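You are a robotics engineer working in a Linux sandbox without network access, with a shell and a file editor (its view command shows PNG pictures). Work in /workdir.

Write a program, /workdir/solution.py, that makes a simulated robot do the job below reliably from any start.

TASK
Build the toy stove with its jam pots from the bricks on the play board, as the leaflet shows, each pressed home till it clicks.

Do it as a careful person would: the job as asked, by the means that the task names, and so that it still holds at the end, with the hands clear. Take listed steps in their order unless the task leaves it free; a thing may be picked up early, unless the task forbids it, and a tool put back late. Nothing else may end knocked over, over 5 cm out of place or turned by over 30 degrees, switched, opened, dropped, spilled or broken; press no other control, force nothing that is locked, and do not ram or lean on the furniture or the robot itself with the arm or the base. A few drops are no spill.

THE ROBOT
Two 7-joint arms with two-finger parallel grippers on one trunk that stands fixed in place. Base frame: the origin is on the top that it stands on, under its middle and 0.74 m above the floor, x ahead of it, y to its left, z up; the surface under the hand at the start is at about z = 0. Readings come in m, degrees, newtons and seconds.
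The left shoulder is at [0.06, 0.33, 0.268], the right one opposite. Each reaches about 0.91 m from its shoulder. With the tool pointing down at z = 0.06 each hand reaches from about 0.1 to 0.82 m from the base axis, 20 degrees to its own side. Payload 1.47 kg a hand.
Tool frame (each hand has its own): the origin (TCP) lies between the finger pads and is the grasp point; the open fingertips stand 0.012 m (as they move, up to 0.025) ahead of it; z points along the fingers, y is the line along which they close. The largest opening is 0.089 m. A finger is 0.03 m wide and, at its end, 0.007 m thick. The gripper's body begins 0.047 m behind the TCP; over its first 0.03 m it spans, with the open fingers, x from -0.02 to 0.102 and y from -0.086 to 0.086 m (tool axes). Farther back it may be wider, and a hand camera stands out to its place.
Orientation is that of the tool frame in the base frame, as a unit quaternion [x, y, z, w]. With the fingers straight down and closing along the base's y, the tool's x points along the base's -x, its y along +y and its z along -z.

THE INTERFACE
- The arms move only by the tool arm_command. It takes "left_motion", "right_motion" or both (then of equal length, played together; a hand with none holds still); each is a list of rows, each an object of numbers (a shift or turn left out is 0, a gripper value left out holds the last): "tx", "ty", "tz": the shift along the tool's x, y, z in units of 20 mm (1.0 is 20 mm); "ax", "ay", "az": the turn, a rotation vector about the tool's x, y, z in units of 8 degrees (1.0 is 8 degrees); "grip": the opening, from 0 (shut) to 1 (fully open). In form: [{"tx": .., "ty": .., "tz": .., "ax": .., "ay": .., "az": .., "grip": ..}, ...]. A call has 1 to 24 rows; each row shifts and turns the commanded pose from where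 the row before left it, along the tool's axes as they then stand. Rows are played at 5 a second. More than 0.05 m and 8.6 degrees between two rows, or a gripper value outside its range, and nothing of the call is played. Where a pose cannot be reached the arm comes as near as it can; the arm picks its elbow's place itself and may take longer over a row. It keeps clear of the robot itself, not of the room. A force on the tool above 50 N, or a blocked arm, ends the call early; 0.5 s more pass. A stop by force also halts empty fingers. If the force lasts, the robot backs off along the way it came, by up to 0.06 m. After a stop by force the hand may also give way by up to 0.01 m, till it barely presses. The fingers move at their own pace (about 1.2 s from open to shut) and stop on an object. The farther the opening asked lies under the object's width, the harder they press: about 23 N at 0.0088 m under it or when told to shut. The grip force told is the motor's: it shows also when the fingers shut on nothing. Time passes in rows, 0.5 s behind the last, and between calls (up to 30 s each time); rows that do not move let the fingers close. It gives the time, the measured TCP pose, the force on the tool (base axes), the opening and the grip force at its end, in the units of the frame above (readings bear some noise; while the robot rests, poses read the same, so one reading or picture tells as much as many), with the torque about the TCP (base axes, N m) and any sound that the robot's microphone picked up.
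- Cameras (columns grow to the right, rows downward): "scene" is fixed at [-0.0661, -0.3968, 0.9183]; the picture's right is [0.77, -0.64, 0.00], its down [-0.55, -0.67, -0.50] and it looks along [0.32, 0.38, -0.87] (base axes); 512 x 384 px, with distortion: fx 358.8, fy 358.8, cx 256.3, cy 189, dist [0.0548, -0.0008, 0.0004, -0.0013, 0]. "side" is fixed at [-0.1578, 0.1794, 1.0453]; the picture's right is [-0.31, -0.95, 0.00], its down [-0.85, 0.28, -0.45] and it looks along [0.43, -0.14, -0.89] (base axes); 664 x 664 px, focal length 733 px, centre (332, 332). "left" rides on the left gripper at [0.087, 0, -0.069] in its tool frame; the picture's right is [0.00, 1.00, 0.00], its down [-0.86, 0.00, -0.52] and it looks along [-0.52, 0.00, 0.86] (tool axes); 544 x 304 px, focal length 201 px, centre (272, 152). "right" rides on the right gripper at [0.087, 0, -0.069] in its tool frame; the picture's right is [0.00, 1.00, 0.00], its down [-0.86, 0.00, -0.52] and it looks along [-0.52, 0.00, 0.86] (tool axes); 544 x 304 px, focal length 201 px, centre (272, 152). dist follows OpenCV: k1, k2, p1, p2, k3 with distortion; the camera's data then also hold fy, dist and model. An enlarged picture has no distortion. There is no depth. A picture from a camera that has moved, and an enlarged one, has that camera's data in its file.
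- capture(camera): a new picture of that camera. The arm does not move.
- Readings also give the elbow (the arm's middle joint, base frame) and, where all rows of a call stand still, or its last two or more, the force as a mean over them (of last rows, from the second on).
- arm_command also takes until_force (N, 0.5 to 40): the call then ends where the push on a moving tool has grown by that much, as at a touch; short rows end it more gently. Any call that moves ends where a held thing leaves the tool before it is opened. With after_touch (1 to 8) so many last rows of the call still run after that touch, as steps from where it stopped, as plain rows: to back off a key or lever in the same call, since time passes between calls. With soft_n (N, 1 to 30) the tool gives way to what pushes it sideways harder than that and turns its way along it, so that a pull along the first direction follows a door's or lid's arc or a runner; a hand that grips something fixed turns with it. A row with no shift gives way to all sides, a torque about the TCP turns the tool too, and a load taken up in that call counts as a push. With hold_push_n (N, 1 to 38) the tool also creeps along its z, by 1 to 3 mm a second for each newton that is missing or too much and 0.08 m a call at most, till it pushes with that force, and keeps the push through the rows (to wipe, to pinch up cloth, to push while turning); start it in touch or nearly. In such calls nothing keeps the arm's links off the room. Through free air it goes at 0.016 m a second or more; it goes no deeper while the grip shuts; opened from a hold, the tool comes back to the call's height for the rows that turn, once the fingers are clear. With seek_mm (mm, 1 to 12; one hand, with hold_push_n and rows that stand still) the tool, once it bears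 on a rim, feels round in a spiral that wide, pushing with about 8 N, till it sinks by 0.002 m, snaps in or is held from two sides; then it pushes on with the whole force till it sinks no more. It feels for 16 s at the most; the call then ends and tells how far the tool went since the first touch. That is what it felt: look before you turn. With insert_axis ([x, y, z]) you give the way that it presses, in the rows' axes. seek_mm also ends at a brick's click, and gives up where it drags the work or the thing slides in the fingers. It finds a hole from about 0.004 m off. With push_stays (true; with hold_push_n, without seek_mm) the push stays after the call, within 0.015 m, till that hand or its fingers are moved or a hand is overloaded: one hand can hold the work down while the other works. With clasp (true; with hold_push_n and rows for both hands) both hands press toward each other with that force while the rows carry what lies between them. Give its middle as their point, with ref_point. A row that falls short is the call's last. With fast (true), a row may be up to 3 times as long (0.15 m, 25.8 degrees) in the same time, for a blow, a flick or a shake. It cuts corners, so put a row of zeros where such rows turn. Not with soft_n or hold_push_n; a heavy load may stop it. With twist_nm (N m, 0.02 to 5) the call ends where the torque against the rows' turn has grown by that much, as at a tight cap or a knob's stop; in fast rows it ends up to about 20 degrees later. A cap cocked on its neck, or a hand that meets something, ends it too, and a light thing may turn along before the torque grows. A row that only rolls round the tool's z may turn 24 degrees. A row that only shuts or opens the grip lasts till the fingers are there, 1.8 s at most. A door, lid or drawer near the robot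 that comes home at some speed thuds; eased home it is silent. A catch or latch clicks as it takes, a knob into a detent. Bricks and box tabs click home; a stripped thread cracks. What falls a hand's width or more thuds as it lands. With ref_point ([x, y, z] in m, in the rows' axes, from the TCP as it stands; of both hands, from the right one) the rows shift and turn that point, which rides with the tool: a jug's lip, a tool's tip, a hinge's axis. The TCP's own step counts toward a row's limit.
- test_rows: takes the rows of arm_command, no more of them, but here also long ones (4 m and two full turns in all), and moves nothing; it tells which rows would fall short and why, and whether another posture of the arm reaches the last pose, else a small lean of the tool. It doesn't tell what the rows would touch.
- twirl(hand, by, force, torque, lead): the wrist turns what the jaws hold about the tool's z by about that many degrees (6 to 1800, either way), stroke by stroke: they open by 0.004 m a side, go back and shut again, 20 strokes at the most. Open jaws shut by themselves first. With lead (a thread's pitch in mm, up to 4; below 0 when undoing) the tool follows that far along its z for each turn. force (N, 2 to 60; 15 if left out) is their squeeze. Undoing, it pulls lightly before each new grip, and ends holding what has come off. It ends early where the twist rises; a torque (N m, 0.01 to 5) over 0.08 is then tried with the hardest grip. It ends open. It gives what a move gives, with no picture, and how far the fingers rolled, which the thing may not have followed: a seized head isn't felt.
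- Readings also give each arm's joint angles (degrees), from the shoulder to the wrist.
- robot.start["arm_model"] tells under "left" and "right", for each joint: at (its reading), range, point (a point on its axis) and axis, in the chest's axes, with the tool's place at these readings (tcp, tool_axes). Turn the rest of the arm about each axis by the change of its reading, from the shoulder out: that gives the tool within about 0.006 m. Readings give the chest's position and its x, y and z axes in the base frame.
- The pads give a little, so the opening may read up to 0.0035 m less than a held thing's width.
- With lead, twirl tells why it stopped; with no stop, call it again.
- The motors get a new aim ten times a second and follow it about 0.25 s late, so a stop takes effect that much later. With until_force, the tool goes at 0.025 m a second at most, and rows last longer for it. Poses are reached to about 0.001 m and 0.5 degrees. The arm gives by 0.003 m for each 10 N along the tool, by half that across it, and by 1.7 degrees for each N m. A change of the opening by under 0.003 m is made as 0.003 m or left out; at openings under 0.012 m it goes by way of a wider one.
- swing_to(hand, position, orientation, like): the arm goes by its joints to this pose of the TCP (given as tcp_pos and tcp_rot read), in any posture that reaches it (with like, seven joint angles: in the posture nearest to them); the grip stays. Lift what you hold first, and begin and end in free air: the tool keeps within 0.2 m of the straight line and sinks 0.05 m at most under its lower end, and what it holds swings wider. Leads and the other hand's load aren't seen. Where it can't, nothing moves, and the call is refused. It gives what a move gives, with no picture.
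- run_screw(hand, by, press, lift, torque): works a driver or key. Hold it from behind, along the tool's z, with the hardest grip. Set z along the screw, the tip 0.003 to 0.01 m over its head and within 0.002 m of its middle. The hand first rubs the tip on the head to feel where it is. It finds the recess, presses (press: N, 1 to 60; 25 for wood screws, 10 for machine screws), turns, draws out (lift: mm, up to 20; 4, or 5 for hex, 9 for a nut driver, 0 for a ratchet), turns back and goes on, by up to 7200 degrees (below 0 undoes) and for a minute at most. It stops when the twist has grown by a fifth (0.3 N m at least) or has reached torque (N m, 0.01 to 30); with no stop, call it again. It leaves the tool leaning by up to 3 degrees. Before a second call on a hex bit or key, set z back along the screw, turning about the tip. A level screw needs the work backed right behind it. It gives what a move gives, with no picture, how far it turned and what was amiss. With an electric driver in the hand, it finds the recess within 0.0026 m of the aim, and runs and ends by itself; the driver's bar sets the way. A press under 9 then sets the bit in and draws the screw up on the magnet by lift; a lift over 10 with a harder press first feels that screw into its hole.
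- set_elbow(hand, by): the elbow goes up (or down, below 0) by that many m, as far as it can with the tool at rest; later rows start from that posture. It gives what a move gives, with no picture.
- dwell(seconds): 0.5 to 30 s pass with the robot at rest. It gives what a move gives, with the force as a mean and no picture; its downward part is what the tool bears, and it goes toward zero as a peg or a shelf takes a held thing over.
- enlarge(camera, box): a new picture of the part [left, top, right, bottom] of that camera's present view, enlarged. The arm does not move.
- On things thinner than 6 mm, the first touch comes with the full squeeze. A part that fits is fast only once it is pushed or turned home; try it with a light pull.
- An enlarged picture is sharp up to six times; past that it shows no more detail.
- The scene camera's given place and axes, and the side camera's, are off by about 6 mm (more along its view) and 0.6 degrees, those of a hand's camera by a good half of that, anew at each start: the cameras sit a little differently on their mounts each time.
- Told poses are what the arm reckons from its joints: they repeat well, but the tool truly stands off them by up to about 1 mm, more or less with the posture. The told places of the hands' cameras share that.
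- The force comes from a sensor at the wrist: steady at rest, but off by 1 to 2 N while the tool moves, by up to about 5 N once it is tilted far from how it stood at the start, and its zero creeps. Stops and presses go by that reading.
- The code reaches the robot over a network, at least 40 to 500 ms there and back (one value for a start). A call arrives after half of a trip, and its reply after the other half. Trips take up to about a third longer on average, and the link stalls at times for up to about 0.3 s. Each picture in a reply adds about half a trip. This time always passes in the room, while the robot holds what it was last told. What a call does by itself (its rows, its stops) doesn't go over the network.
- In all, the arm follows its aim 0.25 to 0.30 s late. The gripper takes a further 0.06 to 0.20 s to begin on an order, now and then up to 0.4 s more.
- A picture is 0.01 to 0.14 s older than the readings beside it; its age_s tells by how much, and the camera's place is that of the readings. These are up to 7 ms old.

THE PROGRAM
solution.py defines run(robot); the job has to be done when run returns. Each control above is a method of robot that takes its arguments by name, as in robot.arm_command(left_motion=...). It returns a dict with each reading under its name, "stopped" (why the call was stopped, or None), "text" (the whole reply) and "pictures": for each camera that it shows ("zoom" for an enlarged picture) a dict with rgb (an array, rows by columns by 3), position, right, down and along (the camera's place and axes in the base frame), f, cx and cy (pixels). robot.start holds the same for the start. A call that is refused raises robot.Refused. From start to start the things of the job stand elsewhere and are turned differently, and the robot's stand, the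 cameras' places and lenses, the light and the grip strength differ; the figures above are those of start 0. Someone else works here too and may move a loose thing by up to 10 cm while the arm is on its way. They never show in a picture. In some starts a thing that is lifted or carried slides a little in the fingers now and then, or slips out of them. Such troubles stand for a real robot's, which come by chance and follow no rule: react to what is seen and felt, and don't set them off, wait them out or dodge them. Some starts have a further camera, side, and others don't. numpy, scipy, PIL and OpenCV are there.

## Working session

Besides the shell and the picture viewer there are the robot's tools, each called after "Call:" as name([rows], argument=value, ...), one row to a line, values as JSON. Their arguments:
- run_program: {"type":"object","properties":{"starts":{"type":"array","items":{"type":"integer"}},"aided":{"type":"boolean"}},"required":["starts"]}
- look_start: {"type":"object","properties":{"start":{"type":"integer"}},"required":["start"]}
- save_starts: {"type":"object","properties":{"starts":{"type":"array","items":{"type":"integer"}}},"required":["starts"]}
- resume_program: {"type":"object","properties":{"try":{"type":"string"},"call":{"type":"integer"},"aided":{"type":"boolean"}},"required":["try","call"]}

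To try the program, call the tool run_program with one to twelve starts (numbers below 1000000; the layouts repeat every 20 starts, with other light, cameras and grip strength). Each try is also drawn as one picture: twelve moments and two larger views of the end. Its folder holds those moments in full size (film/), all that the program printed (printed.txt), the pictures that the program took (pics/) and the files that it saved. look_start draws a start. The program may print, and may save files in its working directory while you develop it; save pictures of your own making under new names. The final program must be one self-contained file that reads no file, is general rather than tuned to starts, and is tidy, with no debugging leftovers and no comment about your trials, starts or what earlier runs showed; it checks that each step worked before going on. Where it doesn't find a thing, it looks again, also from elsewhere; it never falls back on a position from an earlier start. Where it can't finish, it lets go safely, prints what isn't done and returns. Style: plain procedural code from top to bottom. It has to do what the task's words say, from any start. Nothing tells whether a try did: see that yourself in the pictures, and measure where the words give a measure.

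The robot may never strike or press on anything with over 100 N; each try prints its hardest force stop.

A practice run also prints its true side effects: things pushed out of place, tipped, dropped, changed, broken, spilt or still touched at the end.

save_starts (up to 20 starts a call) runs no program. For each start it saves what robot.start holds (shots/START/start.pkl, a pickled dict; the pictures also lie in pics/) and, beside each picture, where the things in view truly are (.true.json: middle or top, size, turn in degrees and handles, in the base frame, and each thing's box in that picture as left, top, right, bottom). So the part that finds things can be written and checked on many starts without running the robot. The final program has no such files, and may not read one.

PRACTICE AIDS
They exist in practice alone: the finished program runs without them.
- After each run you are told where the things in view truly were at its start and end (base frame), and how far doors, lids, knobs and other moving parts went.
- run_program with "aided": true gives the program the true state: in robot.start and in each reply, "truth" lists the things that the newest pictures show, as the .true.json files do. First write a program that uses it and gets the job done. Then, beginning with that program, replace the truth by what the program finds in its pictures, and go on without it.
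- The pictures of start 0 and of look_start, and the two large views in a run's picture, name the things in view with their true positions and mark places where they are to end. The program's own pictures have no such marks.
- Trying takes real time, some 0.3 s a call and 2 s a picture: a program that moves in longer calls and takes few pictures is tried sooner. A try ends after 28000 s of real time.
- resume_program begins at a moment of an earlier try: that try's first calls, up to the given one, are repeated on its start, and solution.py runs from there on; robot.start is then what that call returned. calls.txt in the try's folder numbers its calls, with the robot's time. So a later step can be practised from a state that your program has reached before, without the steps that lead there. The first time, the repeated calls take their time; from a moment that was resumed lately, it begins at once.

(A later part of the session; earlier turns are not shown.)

```bash
cd /workdir && cat src/a_model.py src/b_fit.py
```

```text
"""Build the toy stove with its jam pots from the loose bricks around the play board."""
from functools import lru_cache
from itertools import product

import cv2
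import numpy as np
from scipy import ndimage
from scipy.optimize import least_squares
from scipy.spatial.transform import Rotation

# ---------------------------------------------------------------- the bricks and the leaflet

PITCH, TALL, FLAT = 0.016, 0.0192, 0.0064
STUD_R, HOLE_R, STUD_H, PLAY, SEAM = 0.00464, 0.0029, 0.00425, 0.00025, 0.0004
WALL, TUBE_R, PIN_R = 0.0024, (0.0048, 0.0065), (0.003,)
BOARD = 0.006

# shape: studs along its x, studs along its y, height of the body, round or not
SHAPES = {
    "base plate": (8, 6, FLAT, False),
    "2x3 brick": (3, 2, TALL, False),
    "3x3 plate": (3, 3, FLAT, False),
    "1x6 brick": (6, 1, TALL, False),
    "1x2 brick": (2, 1, TALL, False),
    "round brick": (2, 2, TALL, True),
    "round plate": (2, 2, FLAT, True),
    "small round brick": (1, 1, TALL, True),
}

# The leaflet's steps: colour, shape, first column from the left, first row from the front,
# height above the base plate's top, and the turn of the brick's long side against the plate's.
HOB = 2 * TALL + FLAT
STEPS = (
    ("black", "2x3 brick", 3, 1, 0, 90),
    ("white", "2x3 brick", 1, 1, 0, 90),
    ("white", "2x3 brick", 5, 1, 0, 90),
    ("orange", "2x3 brick", 3, 1, TALL, 90),
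    ("white", "2x3 brick", 1, 1, TALL, 90),
    ("white", "2x3 brick", 5, 1, TALL, 90),
    ("grey", "3x3 plate", 1, 1, 2 * TALL, 0),
    ("grey", "3x3 plate", 4, 1, 2 * TALL, 0),
    ("white", "1x6 brick", 1, 3, HOB, 0),
    ("purple", "round brick", 1, 1, HOB, 0),
    ("blue", "round brick", 5, 1, HOB, 0),
    ("red", "round plate", 1, 1, HOB + TALL, 0),
    ("blue", "round brick", 5, 1, HOB + TALL, 0),
    ("yellow", "1x2 brick", 3, 3, HOB + TALL, 0),
    ("black", "round plate", 5, 1, HOB + 2 * TALL, 0),
    ("red", "small round brick", 7, 0, 0, 0),
)

# ---------------------------------------------------------------- poses, as 4 x 4 matrices


def pose(position=(0, 0, 0), turn=(0, 0, 0)):
    """The pose with this position and this rotation vector (radians)."""
    T = np.eye(4)
    T[:3, :3] = cv2.Rodrigues(np.array(turn, float))[0]
    T[:3, 3] = position
    return T


def spin(axis, degrees):
    return pose(turn=np.eye(3)["xyz".index(axis)] * np.radians(degrees))


def inverse(T):
    out = np.eye(4)
    out[:3, :3] = T[:3, :3].T
    out[:3, 3] = -T[:3, :3].T @ T[:3, 3]
    return out


def apply(T, points):
    return np.asarray(points) @ T[:3, :3].T + T[:3, 3]


def turn_of(T):
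    return Rotation.from_matrix(T[:3, :3]).as_rotvec()


def norm(v):
    return np.linalg.norm(v, axis=-1)


def wrap(degrees, period=360):
    return (degrees + period / 2) % period - period / 2


def heading(v):
    return np.degrees(np.arctan2(v[1], v[0]))


def tilt_of(T):
    return np.degrees(np.arccos(np.clip(T[2, 2], -1, 1)))


# ---------------------------------------------------------------- edge models
# A solid is (pose of its middle, half sizes, round or not). A brick's origin is the middle of its foot.


def half_size(shape):
    nx, ny, height, _ = SHAPES[shape]
    return np.array([nx * PITCH / 2 - PLAY, ny * PITCH / 2 - PLAY, height / 2])


def seat_of(step):
    """Where a step's brick belongs, in the base plate's axes."""
    _, shape, column, row, height, turn = step
    wide, deep = SHAPES[shape][1::-1] if turn else SHAPES[shape][:2]
    return pose(((column + wide / 2 - 4) * PITCH, (row + deep / 2 - 3) * PITCH, FLAT + height)) @ spin("z", turn)


def symmetry(shape):
    """The least turn, in degrees, that leaves a brick as it was."""
    nx, ny = SHAPES[shape][:2]
    return 180 if nx != ny else 90 if nx > 1 else 15


def middle_of(shape, T):
    return apply(T, (0, 0, SHAPES[shape][2] / 2))


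def stud_places(shape):
    nx, ny, height, _ = SHAPES[shape]
    return [np.array([(i - (nx - 1) / 2) * PITCH, (j - (ny - 1) / 2) * PITCH, height])
            for i in range(nx) for j in range(ny)]


def body_solid(shape, T):
    half = half_size(shape)
    return T @ pose((0, 0, half[2])), half, SHAPES[shape][3]


def solids_of(shape, T):
    stud = np.array([STUD_R, STUD_R, STUD_H / 2])
    return [body_solid(shape, T)] + [(T @ pose(p + (0, 0, STUD_H / 2)), stud, True) for p in stud_places(shape)]


def line_samples(a, b, step):
    a, b = np.array(a, float), np.array(b, float)
    count = max(2, int(norm(b - a) / step))
    points = a + (b - a) * ((np.arange(count) + 0.5) / count)[:, None]
    return np.hstack([points, np.tile((b - a) / norm(b - a), (count, 1))])


def circle_samples(centre, radius, step):
    count = max(12, 4 * int(np.pi * radius / step / 2))
    angle = (np.arange(count) + 0.5) * 2 * np.pi / count
    c, s, zero = np.cos(angle), np.sin(angle), np.zeros(count)
    return np.hstack([np.asarray(centre) + radius * np.stack([c, s, zero], 1), np.stack([-s, c, zero], 1)])


def edges_of(shape, eye, step):
    """Rows of (point, direction) on a brick's edges as seen from eye, all in the brick's axes."""
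    a, b, _ = half_size(shape)
    nx, ny, height, is_round = SHAPES[shape]
    foot = SEAM if eye[2] > 0 else 0

    def corners(inset, z):
        return [(x * (a - inset), y * (b - inset), z) for x, y in ((1, 1), (-1, 1), (-1, -1), (1, -1))]

    def ring(inset, z):
        if is_round:
            return [circle_samples((0, 0, z), a - inset, step)]
        return [line_samples(p, q, step) for p, q in zip(corners(inset, z), np.roll(corners(inset, z), 1, 0))]

    rows, uprights = ring(0, height) + ring(0, foot), corners(0, foot)
    if is_round:
        angles = np.arctan2(eye[1], eye[0]) + np.array([-1, 1]) * np.arccos(min(a / norm(eye[:2]), 1))
        uprights = [(a * np.cos(angle), a * np.sin(angle), foot) for angle in angles if norm(eye[:2]) > 1.05 * a]
    rows += [line_samples(p, (*p[:2], height), step) for p in uprights]
    for p in stud_places(shape):
        top = p + (0, 0, STUD_H)
        rows += [circle_samples(top, STUD_R, step), circle_samples(top, HOLE_R, step), circle_samples(p, STUD_R, step)]
    if eye[2] < 0:
        rows += ring(WALL, 0)
        for i, j in product(range(nx - 1), range(max(ny - 1, 1))):
            centre = ((i + 1 - nx / 2) * PITCH, (j + 1 - ny / 2) * PITCH * (ny > 1), 0)
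            rows += [circle_samples(centre, radius, step) for radius in (TUBE_R if ny > 1 else PIN_R)]
    return np.vstack(rows)


def hidden(points, eye, solids, skin=0.00015):
    """Which points cannot be seen from eye."""
    out = np.zeros(len(points), bool)
    for T, half, is_round in solids:
        start = (points - T[:3, 3]) @ T[:3, :3]
        way = (eye - points) @ T[:3, :3] + 1e-12
        half = half - skin
        t1, t2 = (-half - start) / way, (half - start) / way
        enter, leave = np.minimum(t1, t2), np.maximum(t1, t2)
        if is_round:
            a = way[:, 0] ** 2 + way[:, 1] ** 2
            b = start[:, 0] * way[:, 0] + start[:, 1] * way[:, 1]
            root = np.sqrt(np.maximum(b * b - a * (start[:, 0] ** 2 + start[:, 1] ** 2 - half[0] ** 2), 0))
            enter[:, 0], leave[:, 0] = (-b - root) / a, (-b + root) / a
        out |= np.maximum(enter.max(1), 0) < np.minimum(leave.min(1), 1)
    return out


def visible_edges(parts, T, eye, blockers, step):
    """The edge samples, in the model's axes, that show when a model of (shape, pose) parts stands at T."""
    eye = apply(inverse(T), eye)
    rows, solids = [], [(inverse(T) @ B, half, is_round) for B, half, is_round in blockers]
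    for shape, P in parts:
        own = edges_of(shape, apply(inverse(P), eye), step)
        rows.append(np.hstack([apply(P, own[:, :3]), own[:, 3:] @ P[:3, :3].T]))
        solids += solids_of(shape, P)
    rows = np.vstack(rows)
    for solid in sorted(solids, key=lambda solid: -solid[1].prod()):
        rows = rows[~hidden(rows[:, :3], eye, [solid])]
    return rows


# ---------------------------------------------------------------- fitting models to pictures


def camera_pose(picture):
    T = np.eye(4)
    T[:3, :3] = Rotation.from_matrix(np.array([picture[k] for k in ("right", "down", "along")]).T).as_matrix()
    T[:3, 3] = picture["position"]
    return T


def gradients(image):
    smooth = cv2.GaussianBlur(image, (0, 0), 0.9)
    return cv2.Scharr(smooth, cv2.CV_32F, 1, 0) / 32, cv2.Scharr(smooth, cv2.CV_32F, 0, 1) / 32


def make_view(picture, correction=np.eye(4)):
    """A picture with its camera's corrected pose, its field of edge directions, its gradients in linear light
    (which place an edge truly) and its tone: warmth, greenness and light."""
    told = camera_pose(picture)
    rgb = np.asarray(picture["rgb"], np.float32)
    gx, gy = gradients(np.sqrt(rgb + 6))
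    xx, yy, xy = (gx * gx).sum(2), (gy * gy).sum(2), (gx * gy).sum(2)
    grain = float(np.sqrt(np.percentile(xx + yy, 35))) + 0.004
    scale = (xx + yy) * 0.5 + 0.5 * cv2.GaussianBlur(xx + yy, (0, 0), 2.0) + (2.5 * grain) ** 2
    red, green, blue = np.log(cv2.GaussianBlur(rgb, (0, 0), 1.2) + 4).transpose(2, 0, 1)
    return {"T": told @ correction, "told": told, "f": picture["f"], "size": np.array(rgb.shape[1::-1]),
            "centre": np.array([picture["cx"], picture["cy"]]) - 0.5,
            "rgb": rgb,  #D
            "field": np.dstack([(xx - yy) / scale, 2 * xy / scale]), "gradients": gradients(((rgb + 6) / 100) ** 2.2),
            "clearness": (xx + yy) / (xx + yy + (3 * grain) ** 2), "strength": (xx + yy) ** 0.25,
            "tone": np.dstack([red - blue, green - (red + blue) / 2, green])}


def project(view, points):
    q = apply(inverse(view["T"]), points)
    return view["f"] * q[..., :2] / np.maximum(q[..., 2:], 1e-3) + view["centre"]


def in_picture(view, pixels, border=0):
    return ((pixels > border) & (pixels < view["size"] - 1 - border)).all(-1)


def on_level(view, pixels, z):
    """Where the rays through these pixels come down to height z."""
    flat = (np.asarray(pixels, float) - view["centre"]) / view["f"]
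    rays = np.concatenate([flat, np.ones(flat.shape[:-1] + (1,))], -1) @ view["T"][:3, :3].T
    return view["T"][:3, 3] + rays * (z - view["T"][2, 3]) / np.minimum(rays[..., 2:], -1e-3)


def pixel_size(view, point):
    return max(apply(inverse(view["T"]), point)[2], 0.04) / view["f"]


def sample(image, pixels):
    pixels = np.asarray(pixels, np.float32)
    return cv2.remap(image, pixels[..., 0], pixels[..., 1], cv2.INTER_LINEAR, borderMode=cv2.BORDER_CONSTANT)


def project_edges(view, rows, T):
    """Pixels of the edge samples and the edges' normals in the picture."""
    pixels = project(view, apply(T, rows[:, :3]))
    along = project(view, apply(T, rows[:, :3] + 1e-4 * rows[:, 3:6])) - pixels
    along /= norm(along)[:, None] + 1e-12
    return pixels, np.stack([-along[:, 1], along[:, 0]], 1)


def slide_search(view, rows, T, reach):
    """The best match of the edges when shifted by up to reach (m) across the view: its score and pose."""
    if len(rows) < 8:
        return 0.0, T
    pixels, normals = project_edges(view, rows, T)
    middle = apply(T, rows[:, :3].mean(0))
    size = pixel_size(view, middle)
    keep = in_picture(view, pixels, -reach / size)
    if keep.sum() < 8:
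        return 0.0, T
    cells, (nx, ny) = np.round(pixels[keep]).astype(int), normals[keep].T
    low, span = cells.min(0), int(reach / size) + 1
    width, height = cells.max(0) - low + 1
    template = np.zeros((height, width, 2), np.float32)
    np.add.at(template, (cells[:, 1] - low[1], cells[:, 0] - low[0]), np.stack([nx * nx - ny * ny, 2 * nx * ny], 1))
    shift = np.array([[1, 0, span - low[0]], [0, 1, span - low[1]]], float)
    window = cv2.warpAffine(view["field"], shift, (width + 2 * span, height + 2 * span), flags=cv2.INTER_NEAREST)
    scores = cv2.GaussianBlur(cv2.matchTemplate(window, template, cv2.TM_CCORR), (0, 0), max(0.7, 0.0003 / size))
    _, best, _, place = cv2.minMaxLoc(scores)
    moved = on_level(view, project(view, middle) + np.array(place) - span, middle[2])
    return best / keep.sum(), pose(moved - middle) @ T


def edge_offsets(view, pixels, normals, reach):
    """How far along its normal the picture's edge lies from each sample, and how clear that edge is (0 to 1)."""
    steps = np.arange(-np.ceil(2 * reach) - 1, np.ceil(2 * reach) + 2) / 2
    spots = pixels[:, None] + steps[None, :, None] * normals[:, None]
    gx, gy = (sample(gradient, spots) for gradient in view["gradients"])
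    nx, ny = normals[:, None, :1], normals[:, None, 1:]
    across, along = norm(gx * nx + gy * ny), norm(gy * nx - gx * ny)
    before, here, after = across[:, :-2], across[:, 1:-1], across[:, 2:]
    peaks = (here >= before) & (here > after) & (here > 1.5 * along[:, 1:-1])
    merit = peaks * sample(view["strength"], spots[:, 1:-1]) * np.exp(-(steps[1:-1] / reach) ** 2)
    pick = np.arange(len(pixels)), merit.argmax(1)
    bend = np.minimum(before[pick] - 2 * here[pick] + after[pick], -1e-12)
    offsets = steps[1:-1][pick[1]] + np.clip(0.25 * (before[pick] - after[pick]) / bend, -0.5, 0.5)
    clear = sample(view["clearness"], spots[:, 1:-1])[pick]
    return offsets, clear * peaks[pick] * in_picture(view, pixels, 3)


def refine(views, parts, T, blockers=(), prior=None, reach=0.0012):
    """Fit a model's pose to the edges in the views. prior is (pose, spread of shift and turn in the model's axes).
    Gives the pose and the share of the model's edges that the pictures bear out."""
    anchor, spread = prior or (T, (0.02, 0.02, 0.02, 0.5, 0.5, 0.5))
    stiff = 1 / np.array(spread) ** 2
    for stage in (1.0, 0.6, 0.35):
        models = []
        for view in views:
            size = pixel_size(view, T[:3, 3])
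            step = float(np.clip(3 * size, 0.0008, 0.002))
            models.append((view, visible_edges(parts, T, view["T"][:3, 3], blockers, step), size))
        for _ in range(4):
            off = inverse(T) @ anchor
            A, b = np.diag(stiff), stiff * np.concatenate([off[:3, 3], turn_of(off)])
            good, count = 0.0, 1e-9
            for view, rows, size in models:
                if len(rows) == 0:
                    continue
                window = max(stage * reach / size, 1.5)
                pixels, normals = project_edges(view, rows, T)
                offsets, clear = edge_offsets(view, pixels, normals, window)
                M = inverse(view["T"]) @ T
                q = apply(M, rows[:, :3])
                pull = np.column_stack([normals, -(normals * q[:, :2]).sum(1) / q[:, 2]]) * view["f"] / q[:, 2:]
                pull = pull @ M[:3, :3]
                J = np.hstack([pull, np.cross(rows[:, :3], pull)])
                weight = clear / (1 + (2.5 * offsets / window) ** 2) * (size / 0.0006) ** 2
                A += J.T @ (weight[:, None] * J)
                b += J.T @ (weight * offsets)
                good += (clear * (np.abs(offsets) < max(1.0, 0.0004 / size))).sum()
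                count += in_picture(view, pixels, 3).sum()
            change = np.linalg.solve(A, b)
            T = T @ pose(change[:3], change[3:])
    return T, good / count
```

```bash
cd /workdir && cat src/c_room.py src/d_arm.py
```

```text
# ---------------------------------------------------------------- the gripper and the room round it

HANDS = {"left": 1, "right": -1}
OPENING = 0.0889
FINGER = ((0.0, 0.018, 0.007), (0.018, 0.039, 0.0115), (0.039, 0.053, 0.017), (0.053, 0.08, 0.041))
FINGER_HALF = 0.015
HOUSING = (((-0.021, 0, -0.08), (0.021, 0.05, -0.047)), ((-0.045, 0, -0.295), (0.045, 0.045, -0.077)),
           ((-0.06, 0, -0.13), (-0.035, 0.025, -0.078)), ((0.04, 0, -0.13), (0.105, 0.02, -0.058)))
LEAFLET_LEAN = 0.3
CELL = 0.004
CORNER = np.array([-0.05, -0.9])
CELLS = CORNER + CELL * np.dstack(np.mgrid[:225, :470])


def tip_reach(width):
    """How far the fingertips stand ahead of the TCP at this opening."""
    return np.sqrt(0.055 ** 2 - (width / 2 - 0.009) ** 2) - 0.03


def gripper_boxes(closed, opened):
    """Low and high corners, in the tool's axes, of what the gripper's +y half sweeps between two openings."""
    tip = tip_reach(closed)
    fingers = [((-FINGER_HALF, closed / 2, tip - end), (FINGER_HALF, opened / 2 + thick, tip - begin))
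               for begin, end, thick in FINGER]
    return np.array(fingers + list(HOUSING))


def finger_solids(tool, width):
    boxes = gripper_boxes(width, width)[:len(FINGER)]
    return [(tool @ pose((low + high) / 2 * (1, side, 1)), (high - low) / 2 + 0.0006, False)
            for low, high in boxes for side in (1, -1)]


@lru_cache
def surface_points(shape):
    """Points all over a brick, 2 to 3 mm apart."""
    points = []
    for T, half, is_round in solids_of(shape, np.eye(4)):
        lattice = np.stack(np.meshgrid(*[np.linspace(-1, 1, int(2 * h / 0.0028) + 2) for h in half]), -1).reshape(-1, 3)
        lattice = lattice[np.abs(lattice).max(1) == 1]
        if is_round:
            lattice[:, :2] /= np.maximum(norm(lattice[:, :2]), 1)[:, None]
        points.append(apply(T, lattice * half))
    return np.vstack(points)


def built_parts(job):
    return [(shape, job["plate"] @ seat) for shape, seat in job["model"]]


def all_parts(job, skip=()):
    return built_parts(job) + [(brick["shape"], brick["T"]) for brick in job["loose"]
                               if not any(brick is other for other in skip)]


def obstacle_points(job, near, skip=()):
    """Points on the model and on the loose bricks near a place."""
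    return np.vstack([np.zeros((0, 3))] + [apply(T, surface_points(shape)) for shape, T in all_parts(job, skip)
                                           if norm(T[:2, 3] - near[:2]) < 0.2])


def cell_value(grid, points):
    index = np.round((np.asarray(points)[..., :2] - CORNER) / CELL).astype(int)
    return grid[np.clip(index[..., 0], 0, grid.shape[0] - 1), np.clip(index[..., 1], 0, grid.shape[1] - 1)]


def gap_to_points(tool, boxes, points):
    local = apply(inverse(tool), points)
    local[:, 1] = np.abs(local[:, 1])
    local = local[(local[:, 1] < 0.1) & (np.abs(local[:, 0]) < 0.12) & (local[:, 2] < 0.045)]
    outside = np.maximum(boxes[None, :, 0] - local[:, None], local[:, None] - boxes[None, :, 1])
    return norm(np.maximum(outside, 0)).min(initial=0.02)


def points_on(tool, boxes, layers):
    shares = np.stack(np.meshgrid((0, 0.5, 1), (0, 0.5, 1), np.linspace(0, 1, layers)), -1).reshape(-1, 3)
    points = (boxes[:, None, 0] + shares * (boxes[:, None, 1] - boxes[:, None, 0])).reshape(-1, 3)
    return apply(tool, np.vstack([points, points * (1, -1, 1)]))


def lowest_of(tool, boxes):
    return points_on(tool, boxes, 2)[:, 2].min()


def gap_to_tall_things(job, tool, boxes):
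    """What stands behind the board is the leaflet, which leans back."""
    points = points_on(tool, boxes, 5)
    points[:, 0] -= LEAFLET_LEAN * points[:, 2] * (points[:, 0] > job["centre"][0] + 0.15)
    return cell_value(job["room"], points).min()


def gap_to_floor(job, tool, boxes):
    points = points_on(tool, boxes[:1], 2)
    return (points[:, 2] - cell_value(job["floor"], points)).min()


def robot_solids(job, extra):
    """The arms' feet and the camera post."""
    discs = [(job["shoulder"][hand], 0.06) for hand in HANDS] + [((0, 0), 0.05), ((0.045, 0), 0.025)]
    return [(pose((*centre, 0.14)), np.array([radius + extra, radius + extra, 0.15]), True) for centre, radius in discs]


def disc(radius):
    size = 2 * int(round(radius)) + 1
    return cv2.getStructuringElement(cv2.MORPH_ELLIPSE, (size, size))


def footprints(job):
    """The cells under the model and under the loose bricks."""
    mask = np.zeros(CELLS.shape[:2], np.uint8)
    for shape, T in all_parts(job):
        outline = np.int32(np.round((apply(T, surface_points(shape))[:, :2] - CORNER) / CELL))[:, ::-1]
        cv2.fillConvexPoly(mask, cv2.convexHull(np.ascontiguousarray(outline)), 1)
    return mask > 0


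def update_room(job):
    """Work out the floor's height and the distance to the nearest tall thing from all that was seen so far.
    Each cell is judged by the views that look down on it most steeply."""
    labels, count = ndimage.label(cv2.morphologyEx(np.uint8(job["board"]), cv2.MORPH_OPEN, disc(2)))
    board = np.zeros(labels.shape, np.uint8)
    if count:
        largest = labels == 1 + np.bincount(labels.ravel())[1:].argmax()
        cv2.fillConvexPoly(board, cv2.convexHull(cv2.findNonZero(np.uint8(largest))), 1)
    job["floor"] = BOARD * cv2.dilate(board, disc(1))
    covered = np.uint8((job["slant of bare"] > job["slant of seen"] + 0.25) & ~footprints(job) & (board == 0))
    core = cv2.morphologyEx(covered, cv2.MORPH_OPEN, disc(0.034 / CELL))
    tall = (cv2.dilate(core, disc(0.016 / CELL)) & cv2.morphologyEx(covered, cv2.MORPH_OPEN, disc(0.01 / CELL))) > 0
    for T, half, _ in robot_solids(job, 0):
        tall |= norm(CELLS - T[:2, 3]) < half[0]
    job["room"] = ndimage.distance_transform_edt(~tall) * CELL


# ---------------------------------------------------------------- moving the arms

WRIST = 0.247
INNER = 0.245
LOOKOUT = 0.25
PARKED = 0.34
ROW_KEYS = ("tx", "ty", "tz", "ax", "ay", "az")


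def tool_pose(job, hand):
    return pose(job["read"][hand + "_tcp_pos"], Rotation.from_quat(job["read"][hand + "_tcp_rot"]).as_rotvec())


def width_of(job, hand):
    return job["read"][hand + "_gripper_width"]


def downward(position, yaw, lean=(0, 0, 0)):
    """The tool pointing down, its camera looking along the heading yaw, then leant by a rotation vector."""
    return pose(position, lean) @ spin("z", yaw) @ spin("y", 180)


def yaw_and_lean(tool):
    axis = np.cross((0, 0, -1), tool[:3, 2])
    lean = axis * np.arccos(np.clip(-tool[2, 2], -1, 1)) / (norm(axis) + 1e-12)
    return heading(-(pose(turn=-lean) @ tool)[:3, 0]), lean


def wrist_offset(job, hand, tool):
    return (tool[:3, 3] - WRIST * tool[:3, 2])[:2] - job["shoulder"][hand]


def wrist_roll(job, hand, tool):
    """About where the last joint stands for this pose: from 0 at one of its stops to 360 at the other."""
    return (yaw_and_lean(tool)[0] - heading(wrist_offset(job, hand, tool))) % 360


def strain(job, hand, tool, inner=0.195):
    """How awkward a pose is for the arm; infinite where it is out of reach."""
    radius, roll = norm(wrist_offset(job, hand, tool)), abs(wrist_roll(job, hand, tool) - 180)
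    if not inner <= radius <= 0.76 or roll > 158:
        return np.inf
    return 40 * max(0.25 - radius, 0) + 3 * max(radius - 0.42, 0) + max(roll - 115, 0) / 25


def row_between(a, b):
    step = inverse(a) @ b
    return dict(zip(ROW_KEYS, [*map(float, step[:3, 3] / 0.02), *map(float, np.degrees(turn_of(step)) / 8)]))


def subdivide(poses, step, degrees=8.3):
    """The same way in steps no longer than these."""
    out = [poses[0]]
    for a, b in zip(poses, poses[1:]):
        shift, turn = b[:3, 3] - a[:3, 3], turn_of(inverse(a) @ b)
        count = int(max(norm(shift) / step, np.degrees(norm(turn)) / degrees)) + 1
        out += [pose(shift * k / count) @ a @ pose(turn=turn * k / count) for k in range(1, count + 1)]
    return out


def command(job, hand, rows, **options):
    job["read"] = job["robot"].arm_command(**{hand + "_motion": rows}, **options)
    job["clicks"] += any(line.startswith("heard") and "click" in line for line in job["read"]["text"].splitlines())
    trace(job, hand, len(rows), options)  #D
    return job["read"]["stopped"] is None


def move(job, hand, poses, step=0.048, width=None, **options):
    """Take the tool through these poses and let it settle; false if something stopped it."""
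    poses = subdivide([tool_pose(job, hand)] + poses, step)
    rows = [row_between(a, b) for a, b in zip(poses, poses[1:])] + [{}]
    if width is not None:
        rows[0]["grip"] = min(width / OPENING, 1.0)
    return all(command(job, hand, rows[k:k + 24], **options) for k in range(0, len(rows), 24))


def set_width(job, hand, width):
    command(job, hand, [{"grip": min(width / OPENING, 1.0)}])


def arrived(job, hand, goal):
    off = inverse(goal) @ tool_pose(job, hand)
    return norm(off[:3, 3]) < 0.008 and norm(turn_of(off)) < np.radians(4)


def reachable(job, hand, poses):
    poses = [tool_pose(job, hand)] + poses
    rows = [row_between(a, b) for a, b in zip(poses, poses[1:])]
    try:
        text = job["robot"].test_rows(**{hand + "_motion": rows})["text"]
    except job["robot"].Refused:
        return False
    if "fall short" in text: log(job, "  test_rows:", re.sub(r"(, \d+)+", "..", text)[:200])  #D
    return "fall short" not in text


def pushed_out(job, hand, position):
    offset = position[:2] - job["shoulder"][hand]
    return np.array([*(job["shoulder"][hand] + offset * max(INNER / norm(offset), 1)), position[2]])


def crossing(job, hand, start, goal):
    """Poses from start to goal that keep off the shoulder and never roll the wrist past its stops."""
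    joint = 180 + job["roll sense"][hand] * job["read"][hand + "_joint angles"][6]
    rolls = joint + wrap(wrist_roll(job, hand, start) - joint), wrist_roll(job, hand, goal)
    leans = yaw_and_lean(start)[1], yaw_and_lean(goal)[1]
    count = int(max(norm(goal[:3, 3] - start[:3, 3]) / 0.07, abs(rolls[1] - rolls[0]) / 32,
                    norm(leans[1] - leans[0]) / 0.3)) + 1
    poses = []
    for share in np.arange(1, count) / count:
        position = pushed_out(job, hand, start[:3, 3] + share * (goal[:3, 3] - start[:3, 3]))
        lean = leans[0] + share * (leans[1] - leans[0])
        bearing = heading(wrist_offset(job, hand, downward(position, 0, lean)))
        poses.append(downward(position, bearing + rolls[0] + share * (rolls[1] - rolls[0]), lean))
    return poses + [goal]


def other_hand(hand):
    return "left" if hand == "right" else "right"


def gap_to_other_arm(job, hand, tool):
    other = other_hand(hand)
    wrist, palm = apply(tool_pose(job, other), [(0, 0, -WRIST), (0, 0, -0.07)])
    shoulder, elbow = np.array([*job["shoulder"][other], job["read"]["chest position"][2]]), np.array(job["read"][other + "_elbow"])
    points, gaps = points_on(tool, gripper_boxes(OPENING, OPENING), 5), []
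    for a, b, radius in ((shoulder, elbow, 0.07), (elbow, wrist, 0.065), (wrist, palm, 0.1)):
        share = np.clip((points - a) @ (b - a) / norm(b - a) ** 2, 0, 1)
        gaps.append(norm(points - a - share[:, None] * (b - a)).min() - radius)
    return min(gaps)


def clear_of_other_arm(job, hand, poses):
    gaps = [gap_to_other_arm(job, hand, tool) for tool in subdivide(poses, 0.03, 20)]
    if min(gaps) < 0.04: log(job, "  other arm gap %.0f" % (1000 * min(gaps)))  #D
    return min(gaps) > min(0.015, gaps[0] - 0.005)


def sweep(job, hand, goal, width=None):
    """Go to a pose in the open air above the board."""
    start = tool_pose(job, hand)
    poses = crossing(job, hand, start, goal)
    return (clear_of_other_arm(job, hand, [start] + poses) and reachable(job, hand, poses)
            and move(job, hand, poses, width=width) and arrived(job, hand, goal))


def raised(tool, height):
    """The pose drawn back along the tool, or straight up if it leans far, till it is that high."""
    way = -tool[:3, 2] if tool[2, 2] < -0.9 else np.array([0, 0, 1]) - 0.5 * tool[:3, 2]
    return pose(way / way[2] * max(height - tool[2, 3], 0)) @ tool


def in_the_open(job, hand, tool):
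    """The nearest pose at which the hand can turn freely."""
    radius = norm(CELLS - job["shoulder"][hand])
    cells = CELLS[(job["room"] > 0.125) & (radius > INNER) & (radius < 0.7) & (job["slant of seen"] < 1.3)]
    shift = cells[norm(cells - tool[:2, 3]).argmin()] - tool[:2, 3] if len(cells) else np.zeros(2)
    return pose((*shift, 0)) @ tool if norm(shift) > CELL else tool


def way_is_clear(job, poses, boxes, load):
    """Whether the gripper and its load (a hold, or None) touch nothing on this way."""
    poses = subdivide(poses, 0.015, 10)
    allowed = min(0.012, *(gap_to_tall_things(job, poses[k], boxes) - CELL for k in (0, -1)))
    if any(gap_to_tall_things(job, tool, boxes) < allowed for tool in poses):
        return False
    bricks = np.vstack([apply(T, surface_points(shape)) for shape, T in all_parts(job)])[::5]
    if load:
        points = apply(load["H"], surface_points(load["shape"]))
        reach = np.abs(points[:, 1]).max()
        boxes = np.vstack([boxes, [[(points[:, 0].min(), 0, points[:, 2].min()),
                                    (points[:, 0].max(), reach, points[:, 2].max())]]])
    allowed = min(0.012, *(gap_to_points(poses[k], boxes, bricks) - 0.001 for k in (0, -1)))
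    return all(gap_to_points(tool, boxes, bricks) >= allowed for tool in poses)


def plan_way(job, hand, goal, width, load=None, beyond=()):
    """A clear way that the arm can go: up, out into the open, across, in and down. None if there is none.
    The poses beyond the goal must be within reach, too."""
    start, boxes = tool_pose(job, hand), gripper_boxes(min(width, width_of(job, hand)), max(width, width_of(job, hand)))
    tests = 0
    for height in (0.09, 0.125, 0.16, 0.21):
        up, over = raised(start, height), raised(goal, height)
        out, back = in_the_open(job, hand, up), in_the_open(job, hand, over)
        choices = [[up] + crossing(job, hand, up, over), [up, out] + crossing(job, hand, out, back) + [over]]
        for way in choices:
            way = way + [goal]
            way = [b for a, b in zip([start] + way, way) if not np.allclose(a, b, atol=1e-5)] or [goal]
            if tests < 3 and way_is_clear(job, [start] + way, boxes, load) and clear_of_other_arm(job, hand, [start] + way):
                tests += 1
                if reachable(job, hand, way + list(beyond)):
                    return way
    return None


def travel(job, hand, goal, width=None, load=None, beyond=()):
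    way = plan_way(job, hand, goal, width or width_of(job, hand), load, beyond)
    if way is None: log(job, "  no way to", fmt(goal))  #D
    return way is not None and move(job, hand, way, width=width) and arrived(job, hand, goal)


def parking_pose(job, hand, y):
    position = pushed_out(job, hand, np.array([0.3, y, LOOKOUT]))
    return downward(position, heading(position[:2] - job["shoulder"][hand]) + 180)


def park(job, hand):
    goal = job["parking"].get(hand)
    if goal is not None and norm(goal[:3, 3] - tool_pose(job, hand)[:3, 3]) > 0.04:
        travel(job, hand, goal)


def take_turn(job, hand):
    """Get the other hand out of this one's way."""
    park(job, other_hand(hand))
    job["busy"] = hand
```

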